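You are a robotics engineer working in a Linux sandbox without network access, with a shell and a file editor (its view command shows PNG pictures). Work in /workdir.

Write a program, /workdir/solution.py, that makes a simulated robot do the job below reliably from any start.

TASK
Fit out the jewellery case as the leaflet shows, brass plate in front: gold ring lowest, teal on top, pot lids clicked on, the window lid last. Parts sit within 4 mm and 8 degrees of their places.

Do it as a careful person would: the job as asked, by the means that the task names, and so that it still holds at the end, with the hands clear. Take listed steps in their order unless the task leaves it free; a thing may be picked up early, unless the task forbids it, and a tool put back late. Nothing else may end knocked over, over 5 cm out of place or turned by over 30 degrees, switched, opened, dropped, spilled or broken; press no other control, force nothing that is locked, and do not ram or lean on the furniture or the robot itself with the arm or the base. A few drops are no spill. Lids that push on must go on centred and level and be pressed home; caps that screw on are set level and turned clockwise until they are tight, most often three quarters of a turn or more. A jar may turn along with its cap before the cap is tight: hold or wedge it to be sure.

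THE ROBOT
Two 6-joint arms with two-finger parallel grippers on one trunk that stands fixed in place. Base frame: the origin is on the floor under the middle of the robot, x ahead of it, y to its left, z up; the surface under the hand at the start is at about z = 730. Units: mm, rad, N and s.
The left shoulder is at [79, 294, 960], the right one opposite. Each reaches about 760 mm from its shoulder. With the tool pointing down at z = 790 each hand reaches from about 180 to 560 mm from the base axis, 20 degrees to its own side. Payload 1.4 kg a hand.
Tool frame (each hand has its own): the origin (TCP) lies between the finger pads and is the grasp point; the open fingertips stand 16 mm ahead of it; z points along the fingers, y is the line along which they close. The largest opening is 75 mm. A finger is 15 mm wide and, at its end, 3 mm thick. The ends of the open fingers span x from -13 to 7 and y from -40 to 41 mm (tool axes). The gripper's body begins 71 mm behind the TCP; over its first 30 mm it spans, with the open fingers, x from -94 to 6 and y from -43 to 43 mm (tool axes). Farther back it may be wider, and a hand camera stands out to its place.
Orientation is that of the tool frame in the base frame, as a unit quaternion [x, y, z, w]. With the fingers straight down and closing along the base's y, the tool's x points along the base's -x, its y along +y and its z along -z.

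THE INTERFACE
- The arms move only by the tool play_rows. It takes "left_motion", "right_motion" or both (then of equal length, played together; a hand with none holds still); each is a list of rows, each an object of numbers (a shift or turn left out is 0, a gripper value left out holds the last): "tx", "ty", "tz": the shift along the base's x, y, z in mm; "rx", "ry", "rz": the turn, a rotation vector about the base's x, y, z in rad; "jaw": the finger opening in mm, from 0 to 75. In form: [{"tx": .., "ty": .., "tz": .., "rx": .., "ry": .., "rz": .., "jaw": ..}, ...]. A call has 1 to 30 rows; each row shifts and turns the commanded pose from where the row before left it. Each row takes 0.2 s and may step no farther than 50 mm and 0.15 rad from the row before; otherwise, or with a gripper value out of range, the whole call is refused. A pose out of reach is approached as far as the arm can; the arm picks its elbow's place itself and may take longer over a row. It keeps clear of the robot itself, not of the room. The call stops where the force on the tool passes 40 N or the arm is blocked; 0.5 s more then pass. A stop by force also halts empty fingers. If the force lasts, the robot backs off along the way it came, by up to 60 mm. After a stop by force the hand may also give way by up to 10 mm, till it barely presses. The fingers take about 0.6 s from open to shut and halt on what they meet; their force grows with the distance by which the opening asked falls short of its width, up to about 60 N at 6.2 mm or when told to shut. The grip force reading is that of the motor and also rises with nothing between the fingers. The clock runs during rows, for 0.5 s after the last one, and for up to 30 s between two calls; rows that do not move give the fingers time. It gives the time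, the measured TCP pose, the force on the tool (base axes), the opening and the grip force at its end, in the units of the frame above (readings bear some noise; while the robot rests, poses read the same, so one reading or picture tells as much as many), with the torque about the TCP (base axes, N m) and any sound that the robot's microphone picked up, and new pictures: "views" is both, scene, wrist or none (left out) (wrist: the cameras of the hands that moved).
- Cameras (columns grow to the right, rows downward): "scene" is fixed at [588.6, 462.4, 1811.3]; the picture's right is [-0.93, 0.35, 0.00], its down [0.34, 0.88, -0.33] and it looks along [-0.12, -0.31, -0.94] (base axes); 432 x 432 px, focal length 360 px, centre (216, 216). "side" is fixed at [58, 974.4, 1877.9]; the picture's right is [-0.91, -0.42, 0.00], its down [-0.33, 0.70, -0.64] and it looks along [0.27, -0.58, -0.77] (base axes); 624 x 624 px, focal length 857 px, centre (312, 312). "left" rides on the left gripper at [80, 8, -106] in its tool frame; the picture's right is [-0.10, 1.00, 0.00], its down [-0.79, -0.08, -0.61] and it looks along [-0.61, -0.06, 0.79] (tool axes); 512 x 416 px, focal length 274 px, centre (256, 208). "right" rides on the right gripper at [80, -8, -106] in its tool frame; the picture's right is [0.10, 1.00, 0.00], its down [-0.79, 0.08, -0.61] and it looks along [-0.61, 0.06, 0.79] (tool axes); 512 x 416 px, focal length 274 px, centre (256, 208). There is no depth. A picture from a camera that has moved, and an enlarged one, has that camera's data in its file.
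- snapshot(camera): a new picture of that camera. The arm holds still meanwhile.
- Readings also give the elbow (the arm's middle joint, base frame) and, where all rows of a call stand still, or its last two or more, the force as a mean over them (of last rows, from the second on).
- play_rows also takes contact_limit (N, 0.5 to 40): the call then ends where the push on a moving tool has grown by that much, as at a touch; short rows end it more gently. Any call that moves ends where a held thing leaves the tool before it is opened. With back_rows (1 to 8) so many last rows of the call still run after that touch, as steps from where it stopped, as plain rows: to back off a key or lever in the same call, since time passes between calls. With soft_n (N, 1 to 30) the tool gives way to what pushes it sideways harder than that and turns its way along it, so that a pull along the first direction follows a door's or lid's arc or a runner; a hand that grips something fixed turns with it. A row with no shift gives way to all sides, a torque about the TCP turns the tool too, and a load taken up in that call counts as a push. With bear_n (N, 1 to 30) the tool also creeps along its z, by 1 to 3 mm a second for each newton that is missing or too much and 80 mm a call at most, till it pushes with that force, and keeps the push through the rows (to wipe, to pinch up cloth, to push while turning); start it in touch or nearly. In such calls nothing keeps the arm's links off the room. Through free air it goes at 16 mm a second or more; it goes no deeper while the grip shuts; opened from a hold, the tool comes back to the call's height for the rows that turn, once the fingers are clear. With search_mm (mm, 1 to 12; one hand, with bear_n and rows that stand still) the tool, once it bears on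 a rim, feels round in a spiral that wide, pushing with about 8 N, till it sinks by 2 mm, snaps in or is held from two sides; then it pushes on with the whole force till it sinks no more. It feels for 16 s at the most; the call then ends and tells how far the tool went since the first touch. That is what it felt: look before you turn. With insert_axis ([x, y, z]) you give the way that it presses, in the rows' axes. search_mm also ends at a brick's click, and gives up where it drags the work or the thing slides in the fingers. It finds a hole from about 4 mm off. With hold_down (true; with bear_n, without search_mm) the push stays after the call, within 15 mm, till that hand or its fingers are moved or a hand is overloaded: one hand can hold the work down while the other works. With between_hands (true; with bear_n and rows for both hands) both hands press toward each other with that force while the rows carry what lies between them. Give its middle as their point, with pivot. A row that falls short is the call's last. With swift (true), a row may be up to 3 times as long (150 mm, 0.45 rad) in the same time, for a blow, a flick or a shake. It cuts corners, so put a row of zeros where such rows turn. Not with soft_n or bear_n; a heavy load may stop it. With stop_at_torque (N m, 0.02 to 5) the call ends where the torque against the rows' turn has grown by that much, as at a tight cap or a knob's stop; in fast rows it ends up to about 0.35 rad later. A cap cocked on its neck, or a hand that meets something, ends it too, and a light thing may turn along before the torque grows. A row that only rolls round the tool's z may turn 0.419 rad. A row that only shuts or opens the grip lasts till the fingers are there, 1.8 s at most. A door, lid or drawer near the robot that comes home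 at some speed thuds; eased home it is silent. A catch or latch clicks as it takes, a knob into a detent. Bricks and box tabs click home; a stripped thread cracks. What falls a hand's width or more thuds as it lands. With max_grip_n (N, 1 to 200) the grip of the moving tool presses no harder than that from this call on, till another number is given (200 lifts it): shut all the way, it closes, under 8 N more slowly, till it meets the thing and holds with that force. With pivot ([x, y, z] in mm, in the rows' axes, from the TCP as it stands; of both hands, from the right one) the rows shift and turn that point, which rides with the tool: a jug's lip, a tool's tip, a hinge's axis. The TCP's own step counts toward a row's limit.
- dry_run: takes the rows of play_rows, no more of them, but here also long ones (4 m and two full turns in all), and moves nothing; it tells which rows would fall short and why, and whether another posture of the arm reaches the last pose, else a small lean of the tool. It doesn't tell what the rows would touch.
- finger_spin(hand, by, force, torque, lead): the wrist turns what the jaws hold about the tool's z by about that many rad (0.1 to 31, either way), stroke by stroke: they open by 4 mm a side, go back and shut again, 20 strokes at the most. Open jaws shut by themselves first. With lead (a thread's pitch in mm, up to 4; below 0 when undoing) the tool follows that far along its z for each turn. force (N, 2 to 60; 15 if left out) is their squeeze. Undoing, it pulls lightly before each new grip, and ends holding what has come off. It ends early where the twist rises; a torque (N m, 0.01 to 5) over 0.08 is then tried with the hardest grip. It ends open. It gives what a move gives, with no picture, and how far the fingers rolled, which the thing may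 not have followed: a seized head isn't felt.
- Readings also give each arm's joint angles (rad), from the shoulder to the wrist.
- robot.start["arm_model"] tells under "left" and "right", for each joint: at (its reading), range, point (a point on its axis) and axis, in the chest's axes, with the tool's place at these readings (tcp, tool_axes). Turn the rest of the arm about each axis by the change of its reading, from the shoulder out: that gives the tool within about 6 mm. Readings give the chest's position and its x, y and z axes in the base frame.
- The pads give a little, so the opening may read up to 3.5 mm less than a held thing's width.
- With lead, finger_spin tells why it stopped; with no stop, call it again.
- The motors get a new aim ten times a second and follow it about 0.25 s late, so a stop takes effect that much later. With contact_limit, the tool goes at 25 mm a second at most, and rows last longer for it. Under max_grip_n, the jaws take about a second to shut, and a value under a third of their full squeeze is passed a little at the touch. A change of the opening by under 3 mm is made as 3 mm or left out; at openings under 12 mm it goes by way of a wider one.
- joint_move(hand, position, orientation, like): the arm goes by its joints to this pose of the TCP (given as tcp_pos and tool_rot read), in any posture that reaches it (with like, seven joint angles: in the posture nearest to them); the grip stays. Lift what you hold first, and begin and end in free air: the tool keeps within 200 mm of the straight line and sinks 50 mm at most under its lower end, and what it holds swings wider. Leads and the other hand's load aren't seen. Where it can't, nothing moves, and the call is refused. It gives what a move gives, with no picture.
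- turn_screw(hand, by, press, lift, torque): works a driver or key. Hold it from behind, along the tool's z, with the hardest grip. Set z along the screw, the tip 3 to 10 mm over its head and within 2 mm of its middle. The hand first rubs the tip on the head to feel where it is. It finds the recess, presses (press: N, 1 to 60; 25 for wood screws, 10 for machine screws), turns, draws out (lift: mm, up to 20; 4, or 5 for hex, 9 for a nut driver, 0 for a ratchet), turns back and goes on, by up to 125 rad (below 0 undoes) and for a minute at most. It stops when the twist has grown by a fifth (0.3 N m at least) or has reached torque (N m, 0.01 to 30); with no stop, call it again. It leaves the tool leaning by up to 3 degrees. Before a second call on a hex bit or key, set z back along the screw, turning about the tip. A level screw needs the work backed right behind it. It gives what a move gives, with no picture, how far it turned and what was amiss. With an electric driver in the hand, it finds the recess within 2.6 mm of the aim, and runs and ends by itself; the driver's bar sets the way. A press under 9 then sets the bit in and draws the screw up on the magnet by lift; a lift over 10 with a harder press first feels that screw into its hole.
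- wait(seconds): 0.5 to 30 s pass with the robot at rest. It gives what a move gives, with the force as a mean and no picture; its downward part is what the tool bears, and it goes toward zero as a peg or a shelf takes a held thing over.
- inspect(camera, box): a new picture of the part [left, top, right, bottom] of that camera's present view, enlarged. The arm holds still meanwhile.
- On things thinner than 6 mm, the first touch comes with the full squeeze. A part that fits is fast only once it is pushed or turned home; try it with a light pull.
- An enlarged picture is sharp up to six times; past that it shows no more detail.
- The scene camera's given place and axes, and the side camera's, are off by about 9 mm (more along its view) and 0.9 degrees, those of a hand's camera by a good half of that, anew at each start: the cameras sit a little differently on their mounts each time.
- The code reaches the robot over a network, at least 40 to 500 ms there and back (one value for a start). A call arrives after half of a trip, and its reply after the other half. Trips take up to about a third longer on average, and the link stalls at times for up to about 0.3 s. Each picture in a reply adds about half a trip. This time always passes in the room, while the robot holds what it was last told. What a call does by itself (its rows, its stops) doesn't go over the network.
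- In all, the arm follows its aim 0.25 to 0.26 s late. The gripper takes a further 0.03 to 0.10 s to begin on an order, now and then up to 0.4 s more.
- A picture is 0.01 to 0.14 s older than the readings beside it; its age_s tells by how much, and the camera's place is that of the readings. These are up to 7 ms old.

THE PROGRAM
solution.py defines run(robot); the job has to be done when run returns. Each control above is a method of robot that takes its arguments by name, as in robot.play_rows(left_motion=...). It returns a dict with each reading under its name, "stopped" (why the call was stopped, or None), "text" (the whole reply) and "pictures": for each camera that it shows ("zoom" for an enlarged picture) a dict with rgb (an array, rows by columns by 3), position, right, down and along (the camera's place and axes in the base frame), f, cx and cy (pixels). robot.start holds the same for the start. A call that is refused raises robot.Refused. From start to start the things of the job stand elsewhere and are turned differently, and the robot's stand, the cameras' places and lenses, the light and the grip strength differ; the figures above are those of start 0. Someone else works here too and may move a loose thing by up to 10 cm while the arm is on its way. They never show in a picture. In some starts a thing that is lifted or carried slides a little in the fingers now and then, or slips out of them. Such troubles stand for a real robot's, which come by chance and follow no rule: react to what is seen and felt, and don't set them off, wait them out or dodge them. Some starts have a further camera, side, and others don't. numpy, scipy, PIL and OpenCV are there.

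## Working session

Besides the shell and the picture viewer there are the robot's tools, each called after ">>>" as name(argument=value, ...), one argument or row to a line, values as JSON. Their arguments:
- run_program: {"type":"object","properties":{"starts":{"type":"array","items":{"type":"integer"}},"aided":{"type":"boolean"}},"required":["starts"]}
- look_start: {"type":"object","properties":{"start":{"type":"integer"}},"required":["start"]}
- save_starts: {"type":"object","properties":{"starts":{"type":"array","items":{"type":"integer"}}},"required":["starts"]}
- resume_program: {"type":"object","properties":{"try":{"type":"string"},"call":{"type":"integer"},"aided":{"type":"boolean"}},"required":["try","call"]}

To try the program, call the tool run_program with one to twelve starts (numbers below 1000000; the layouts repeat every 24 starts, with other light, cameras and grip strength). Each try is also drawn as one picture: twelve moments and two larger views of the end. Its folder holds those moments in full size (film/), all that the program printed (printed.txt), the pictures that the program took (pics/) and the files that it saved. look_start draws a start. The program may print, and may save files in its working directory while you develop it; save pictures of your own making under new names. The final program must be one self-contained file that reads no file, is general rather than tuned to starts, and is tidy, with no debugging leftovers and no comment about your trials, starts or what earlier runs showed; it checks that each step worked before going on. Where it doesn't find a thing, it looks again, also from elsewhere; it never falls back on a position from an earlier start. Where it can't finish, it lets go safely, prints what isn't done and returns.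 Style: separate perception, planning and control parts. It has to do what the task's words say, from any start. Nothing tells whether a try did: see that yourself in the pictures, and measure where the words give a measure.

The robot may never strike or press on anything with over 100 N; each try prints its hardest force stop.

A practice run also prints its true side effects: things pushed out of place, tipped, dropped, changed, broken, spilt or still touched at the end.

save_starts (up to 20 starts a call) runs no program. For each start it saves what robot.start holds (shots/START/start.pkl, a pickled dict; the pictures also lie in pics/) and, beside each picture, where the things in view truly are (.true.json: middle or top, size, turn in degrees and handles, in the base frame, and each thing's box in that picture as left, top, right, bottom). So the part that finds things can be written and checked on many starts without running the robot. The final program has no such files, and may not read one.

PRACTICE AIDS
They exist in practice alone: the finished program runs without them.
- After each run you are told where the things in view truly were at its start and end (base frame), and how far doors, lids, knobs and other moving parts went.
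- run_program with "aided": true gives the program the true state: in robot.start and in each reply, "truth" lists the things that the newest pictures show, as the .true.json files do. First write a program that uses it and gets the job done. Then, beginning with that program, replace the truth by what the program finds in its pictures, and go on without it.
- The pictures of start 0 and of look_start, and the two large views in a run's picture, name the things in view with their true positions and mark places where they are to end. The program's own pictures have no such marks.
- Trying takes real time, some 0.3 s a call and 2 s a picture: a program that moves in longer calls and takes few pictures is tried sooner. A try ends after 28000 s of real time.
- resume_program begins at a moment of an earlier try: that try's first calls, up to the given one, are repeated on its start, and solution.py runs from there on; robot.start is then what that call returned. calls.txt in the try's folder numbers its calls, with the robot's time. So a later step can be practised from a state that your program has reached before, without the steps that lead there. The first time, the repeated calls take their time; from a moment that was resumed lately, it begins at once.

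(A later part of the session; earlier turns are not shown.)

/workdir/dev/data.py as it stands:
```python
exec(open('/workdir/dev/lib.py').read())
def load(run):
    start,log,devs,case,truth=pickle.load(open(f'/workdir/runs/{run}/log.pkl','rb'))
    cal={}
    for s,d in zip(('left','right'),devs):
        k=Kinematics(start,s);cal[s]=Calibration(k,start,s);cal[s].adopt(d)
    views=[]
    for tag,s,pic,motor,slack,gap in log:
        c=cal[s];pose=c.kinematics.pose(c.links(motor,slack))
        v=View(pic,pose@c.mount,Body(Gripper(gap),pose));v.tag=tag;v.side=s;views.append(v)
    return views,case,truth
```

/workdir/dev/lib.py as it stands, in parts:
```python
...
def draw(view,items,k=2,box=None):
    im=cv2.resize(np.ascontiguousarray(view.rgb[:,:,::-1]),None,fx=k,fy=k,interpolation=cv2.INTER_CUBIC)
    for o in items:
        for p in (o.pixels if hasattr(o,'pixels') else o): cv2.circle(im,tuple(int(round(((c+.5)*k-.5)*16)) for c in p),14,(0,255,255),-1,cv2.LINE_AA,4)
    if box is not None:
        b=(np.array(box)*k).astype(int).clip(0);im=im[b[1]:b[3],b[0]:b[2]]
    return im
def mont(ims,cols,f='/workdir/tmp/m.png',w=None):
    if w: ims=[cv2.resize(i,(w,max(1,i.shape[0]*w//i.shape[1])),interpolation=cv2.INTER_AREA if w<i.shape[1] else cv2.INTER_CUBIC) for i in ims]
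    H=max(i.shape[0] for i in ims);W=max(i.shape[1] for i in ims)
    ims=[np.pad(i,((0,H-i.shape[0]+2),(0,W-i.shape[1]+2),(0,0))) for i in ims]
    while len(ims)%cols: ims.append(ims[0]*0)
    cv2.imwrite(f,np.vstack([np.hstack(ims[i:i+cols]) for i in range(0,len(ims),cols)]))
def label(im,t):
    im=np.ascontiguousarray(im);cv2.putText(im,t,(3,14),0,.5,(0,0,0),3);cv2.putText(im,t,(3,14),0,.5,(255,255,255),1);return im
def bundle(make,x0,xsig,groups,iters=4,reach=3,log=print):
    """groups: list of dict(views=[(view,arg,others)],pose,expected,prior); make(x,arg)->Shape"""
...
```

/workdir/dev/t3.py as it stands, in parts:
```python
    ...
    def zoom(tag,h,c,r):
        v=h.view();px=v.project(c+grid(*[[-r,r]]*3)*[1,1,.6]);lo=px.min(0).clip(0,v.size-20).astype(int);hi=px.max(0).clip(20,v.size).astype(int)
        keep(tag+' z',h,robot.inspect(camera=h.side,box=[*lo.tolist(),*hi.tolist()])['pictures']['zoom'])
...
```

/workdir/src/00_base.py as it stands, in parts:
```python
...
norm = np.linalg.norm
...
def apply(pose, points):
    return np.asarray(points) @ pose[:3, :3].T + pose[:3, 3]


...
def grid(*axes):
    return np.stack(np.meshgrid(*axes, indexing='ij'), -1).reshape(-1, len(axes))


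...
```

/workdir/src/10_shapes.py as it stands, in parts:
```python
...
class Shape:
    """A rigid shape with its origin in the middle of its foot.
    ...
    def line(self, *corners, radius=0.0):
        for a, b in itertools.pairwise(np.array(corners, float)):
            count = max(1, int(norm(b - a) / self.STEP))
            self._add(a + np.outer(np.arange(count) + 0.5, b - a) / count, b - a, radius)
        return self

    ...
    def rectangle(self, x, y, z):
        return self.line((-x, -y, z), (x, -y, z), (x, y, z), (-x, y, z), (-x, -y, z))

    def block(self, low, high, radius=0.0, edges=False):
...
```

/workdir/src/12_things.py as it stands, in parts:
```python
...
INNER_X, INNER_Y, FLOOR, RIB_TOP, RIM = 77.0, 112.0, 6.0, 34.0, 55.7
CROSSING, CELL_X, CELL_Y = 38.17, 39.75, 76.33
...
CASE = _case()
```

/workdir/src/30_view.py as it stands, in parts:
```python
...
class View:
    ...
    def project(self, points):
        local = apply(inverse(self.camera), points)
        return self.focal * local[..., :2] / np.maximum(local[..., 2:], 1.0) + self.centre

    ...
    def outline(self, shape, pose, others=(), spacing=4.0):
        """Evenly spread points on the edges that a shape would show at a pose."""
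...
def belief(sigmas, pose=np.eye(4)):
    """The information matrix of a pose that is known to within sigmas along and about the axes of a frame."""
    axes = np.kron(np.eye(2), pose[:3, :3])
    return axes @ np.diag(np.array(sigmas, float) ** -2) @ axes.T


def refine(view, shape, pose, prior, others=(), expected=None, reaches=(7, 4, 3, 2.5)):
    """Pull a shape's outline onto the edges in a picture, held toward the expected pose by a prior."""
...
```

View /workdir/tmp/m.png

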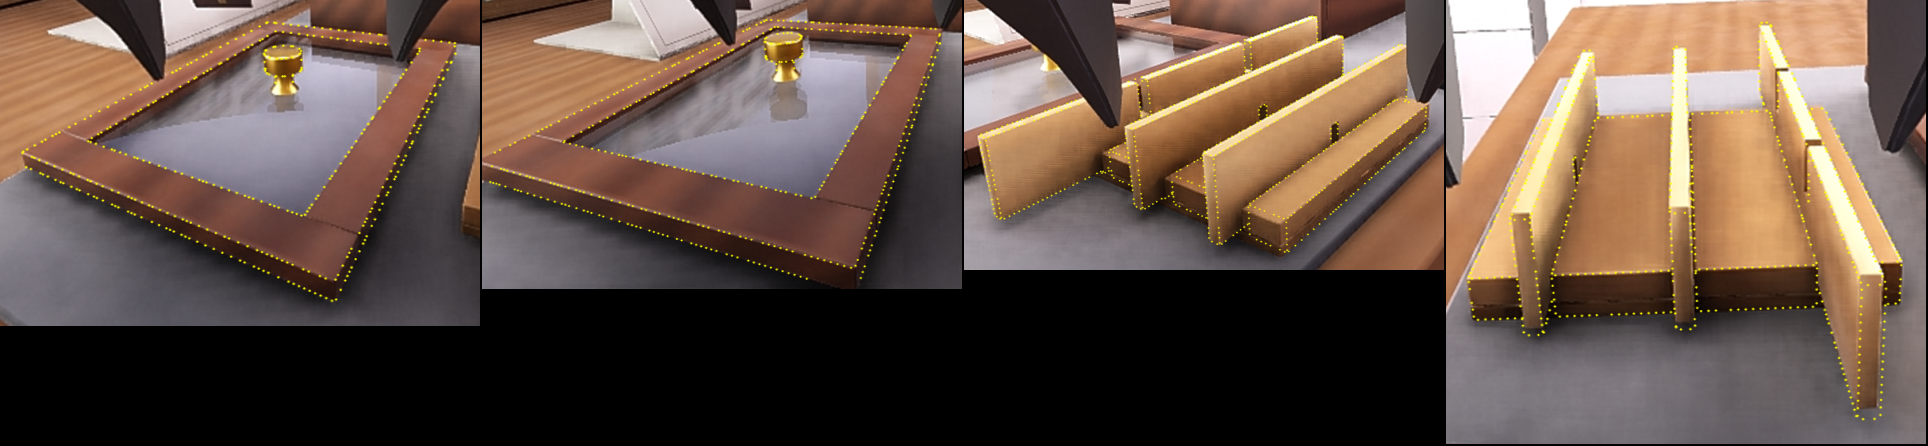

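```bash
cd /workdir && python - <<'E'
exec(open('/workdir/dev/lib.py').read())
p=pickle.load(open('shots/0/start.pkl','rb'))['pictures']['side']
def ray(u,v): return np.array(p['along'])+(u-p['cx'])/p['f']*np.array(p['right'])+(v-p['cy'])/p['f']*np.array(p['down'])
o=np.array(p['position'])
def at(u,v,ax,val): r=ray(u,v);return o+r*(val-o[ax])/r[ax]
a=at(83,396,2,730);b=at(222,232,2,730);print(a,b,at(135,98,1,b[1]))
print('case corner rim',at(165,339,2,792),at(262,372,2,792))
E
```

```text
[723.88 422.64 730.  ] [701.96  -0.14 730.  ] [847.26  -0.14 989.58]
case corner rim [632.37 304.6  792.  ] [461.19 296.62 792.  ]
```

```bash
cd /workdir && rm -f tmp/m.png; python - <<'E'
exec(open('/workdir/dev/data.py').read())
ims=[]
for r in('014_start0','014_start3','014_start13'):
    V,case,T=load(r)
    xs=np.arange(330,-330,-2.);ys=np.arange(520,-600,-2.);P=apply(case,np.c_[grid(xs,ys),np.full(len(xs)*len(ys),-3)])
    best=np.full(len(P),1e9);out=np.zeros((len(P),3),np.uint8)
    for v in V:
        if v.tag not in('survey','cal'): continue
        w=P-v.camera[:3,3];px=v.project(P);ok=(px>2).all(1)&(px<v.size-3).all(1)&((px[:,1]<165)|((np.abs(px[:,0]-256)>150)&(px[:,1]<250)&(v.tag=='survey')))&(w@v.camera[:3,2]>0)
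        c=norm(w[:,:2],axis=1)/-w[:,2];u=ok&(c<best);best[u]=c[u];out[u]=v.rgb[px[u,1].round().astype(int),px[u,0].round().astype(int),::-1]
    im=out.reshape(len(xs),len(ys),3).copy()
    for x in range(-300,301,100): cv2.line(im,(0,int((330-x)/2)),(600,int((330-x)/2)),(0,255,0) if x==0 else(255,255,0),1)
    for y in range(-500,501,100): cv2.line(im,(int((520-y)/2),0),(int((520-y)/2),600),(0,255,0) if y==0 else(255,255,0),1)
    ims.append(im)
mont(ims,3,w=640)
E
```

```text
(no output)
```

View /workdir/tmp/m.png

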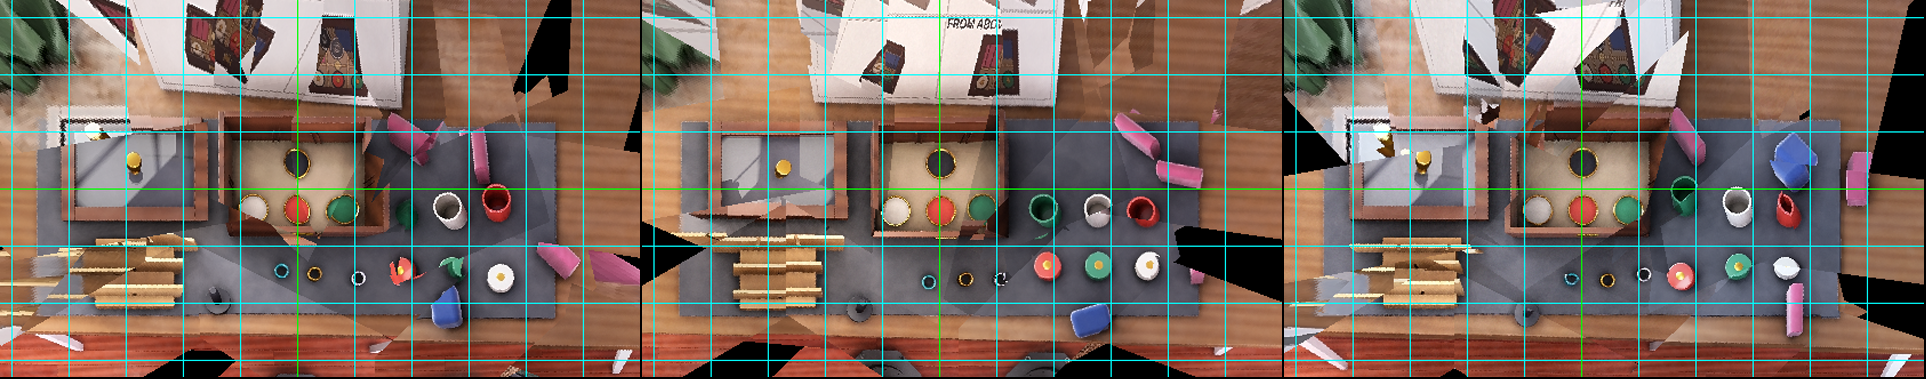

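```bash
cd /workdir && rm -f tmp/m.png; python - <<'E'
exec(open('/workdir/dev/data.py').read())
from collections import defaultdict
S=defaultdict(list)
for s in range(24):
    st=pickle.load(open(f'shots/{s}/start.pkl','rb'))
    for cam,p in st['pictures'].items():
        T=json.load(open(f'shots/{s}/pics/000_{cam}.true.json'))['things']
        for t in T:
            if 'box' not in t or 'div' in t['name'] or 'lid' in t['name'] or 'case' in t['name']: continue
            b=np.array(t['box']);w=b[2:]-b[:2]
            if w.min()<12: continue
            k=.3 if 'band' not in t['name'] else .05
            im=p['rgb'][int(b[1]+w[1]*k):int(b[3]-w[1]*k),int(b[0]+w[0]*k):int(b[2]-w[0]*k)]
            hsv=cv2.cvtColor(im.astype(np.float32)/255,cv2.COLOR_RGB2HSV).reshape(-1,3)
            if 'band' in t['name']: hsv=hsv[np.argsort(-hsv[:,2]*(hsv[:,1] if 'silver' not in t['name'] else 1))[:max(3,len(hsv)//6)]]
            hsv[:,0]=(hsv[:,0]+80)%360-80
            S[t['name']].append(np.median(hsv,0))
for k,v in S.items():
    v=np.array(v);print(k,len(v),*[np.percentile(v[:,i],[5,20,50,80,95]) for i in range(3)])
V,case,T=load('015_start0')
print(os.listdir('runs/003_start2/pics') if (os:=__import__('os')) else 0)
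E
ls runs/004_start8/pics runs/005_start21/pics runs/006_start5/pics tmp | head -80
```

```text
pink ring roll 228 [-31.87 -26.71 -23.77 -20.71 -18.7 ] [0.37 0.45 0.5  0.54 0.59] [0.46 0.59 0.69 0.77 0.86]
blue watch pillow 84 [224.78 225.95 227.05 228.12 229.75] [0.47 0.52 0.56 0.6  0.64] [0.49 0.57 0.65 0.71 0.8 ]
black ring post 71 [-54.5  230.   246.67 260.   265.1 ] [0.08 0.12 0.15 0.2  0.25] [0.09 0.11 0.17 0.27 0.35]
white earring pot 88 [-10.09   6.67  15.92  22.36 169.35] [0.04 0.05 0.12 0.16 0.2 ] [0.24 0.32 0.39 0.7  0.86]
red earring pot 83 [-3.91  0.    1.25  2.27  3.15] [0.61 0.72 0.78 0.88 0.93] [0.17 0.24 0.33 0.68 0.79]
green earring pot 81 [145.9  149.21 151.87 155.18 162.  ] [0.28 0.56 0.71 0.76 0.78] [0.09 0.12 0.16 0.24 0.38]
gold band ring 64 [36.45 38.08 39.82 44.07 46.47] [0.4  0.43 0.48 0.53 0.57] [0.64 0.71 0.79 0.85 0.92]
silver band ring 57 [-41.33   0.     0.   251.45 265.14] [0.   0.   0.03 0.05 0.06] [0.73 0.84 0.98 1.   1.  ]
teal band ring 57 [186.22 187.86 189.38 191.52 193.54] [0.39 0.43 0.49 0.6  0.66] [0.46 0.55 0.65 0.77 0.82]
['000_scene.png', '000_left.json', '000_left.png', '000_scene.json', '000_right.png', '001_zoom.png', '001_zoom.json', '000_side.json', '000_right.json', '000_side.png']
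runs/004_start8/pics:
000_left.json
000_left.png
000_right.json
000_right.png
000_scene.json
000_scene.png
000_side.json
000_side.png
001_zoom.json
001_zoom.png
002_zoom.json
002_zoom.png
003_zoom.json
003_zoom.png
004_zoom.json
004_zoom.png
005_zoom.json
005_zoom.png
006_zoom.json
006_zoom.png
007_zoom.json
007_zoom.png
008_zoom.json
008_zoom.png
009_zoom.json
009_zoom.png
010_zoom.json
010_zoom.png
011_zoom.json
011_zoom.png
012_zoom.json
012_zoom.png

runs/005_start21/pics:
000_left.json
000_left.png
000_right.json
000_right.png
000_scene.json
000_scene.png
000_side.json
000_side.png
001_zoom.json
001_zoom.png
002_zoom.json
002_zoom.png
003_zoom.json
003_zoom.png
004_zoom.json
004_zoom.png
005_zoom.json
005_zoom.png
006_zoom.json
006_zoom.png
007_zoom.json
007_zoom.png
008_zoom.json
008_zoom.png
009_zoom.json
009_zoom.png

runs/006_start5/pics:
000_left.json
000_left.png
000_right.json
000_right.png
000_scene.json
000_scene.png
000_side.json
000_side.png

tmp:
a.png
a.txt
b.txt
m2.png
mont.py
scene0.png
scene1.png
```

```bash
cd /workdir && python - <<'E'
exec(open('/workdir/dev/data.py').read())
V,case,T=load('015_start0')
# ribs: protrusion, width, height
def cs(x,a=None):
    p,i,o,H=x
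    s=Shape();s.blocks=[b for b in CASE.blocks if min(b[1][:2])>3];s.rectangle(85,120,0).rectangle(85,120,RIM).rectangle(77,112,6).rectangle(77,112,RIM)
    for sg in(1,-1):
        for side in(1,-1):
            s.block((side*i,sg*(112-p),5),(side*o,sg*112,H),edges=True)
            for y in(CROSSING,-CROSSING): s.block((sg*(77-p),y+side*i,5),(sg*77,y+side*o,H),edges=True)
    return s
gs=[]
for r in('015_start0','014_start3','014_start13'):
    V,case,T=load(r)
    for v in V:
        if v.tag=='cal':
            pr=belief([5,5,5,.02,.02,.02]);f=refine(v,CASE,case,pr)
            gs.append(dict(views=[(v,None,())],pose=f.pose,expected=case,prior=pr))
bundle(cs,[3,3.1,6.1,34],[1,.5,.5,2],gs,3,2.5)
V,case,T=load('015_start0')
v=V[13];f=refine(V[12],CASE,case,belief([5,5,5,.02,.02,.02]));o=v.outline(cs([3,3.1,6.1,34]),f.pose)
mont([cv2.rotate(draw(v,[o],1),cv2.ROTATE_180),cv2.resize(cv2.imread('runs/003_start2/pics/001_zoom.png'),None,fx=1.,fy=1.)]+[cv2.imread(f'runs/004_start8/pics/00{i}_zoom.png') for i in (1,2)],4,w=480)
E
```

```text
0 rms 0.282 w 0.83 [ 2.8   3.23  5.84 33.82]
1 rms 0.274 w 0.83 [ 2.71  3.3   5.69 33.7 ]
2 rms 0.272 w 0.83 [ 2.66  3.33  5.61 33.61]
sd [0.08 0.09 0.08 0.12]
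```

View /workdir/tmp/m.png

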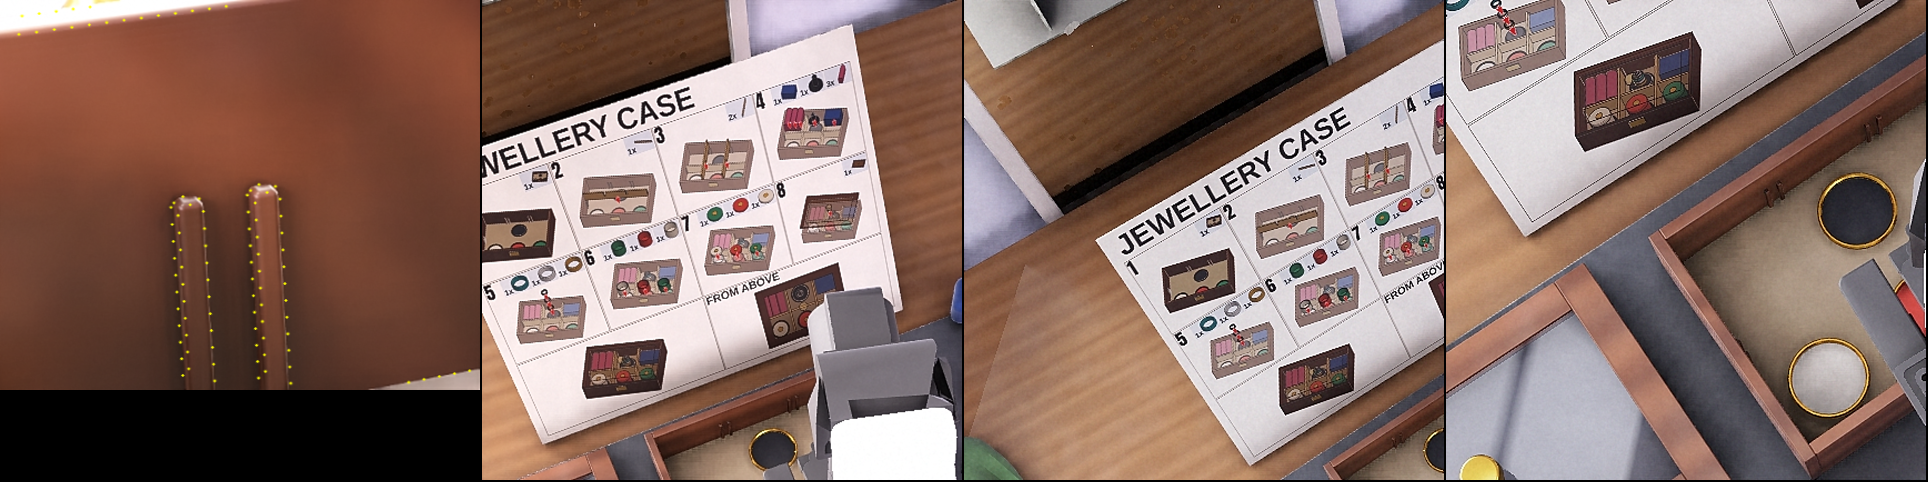

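```bash
cd /workdir && rm -f tmp/m.png; python - <<'E'
exec(open('/workdir/dev/lib.py').read())
fs=sorted(glob.glob('runs/00[45]*/pics/*zoom.png'))
mont([label(cv2.imread(f),f[5:8]+f[-12:-9]) for f in fs],11,w=150)
E
```

```text
(no output)
```

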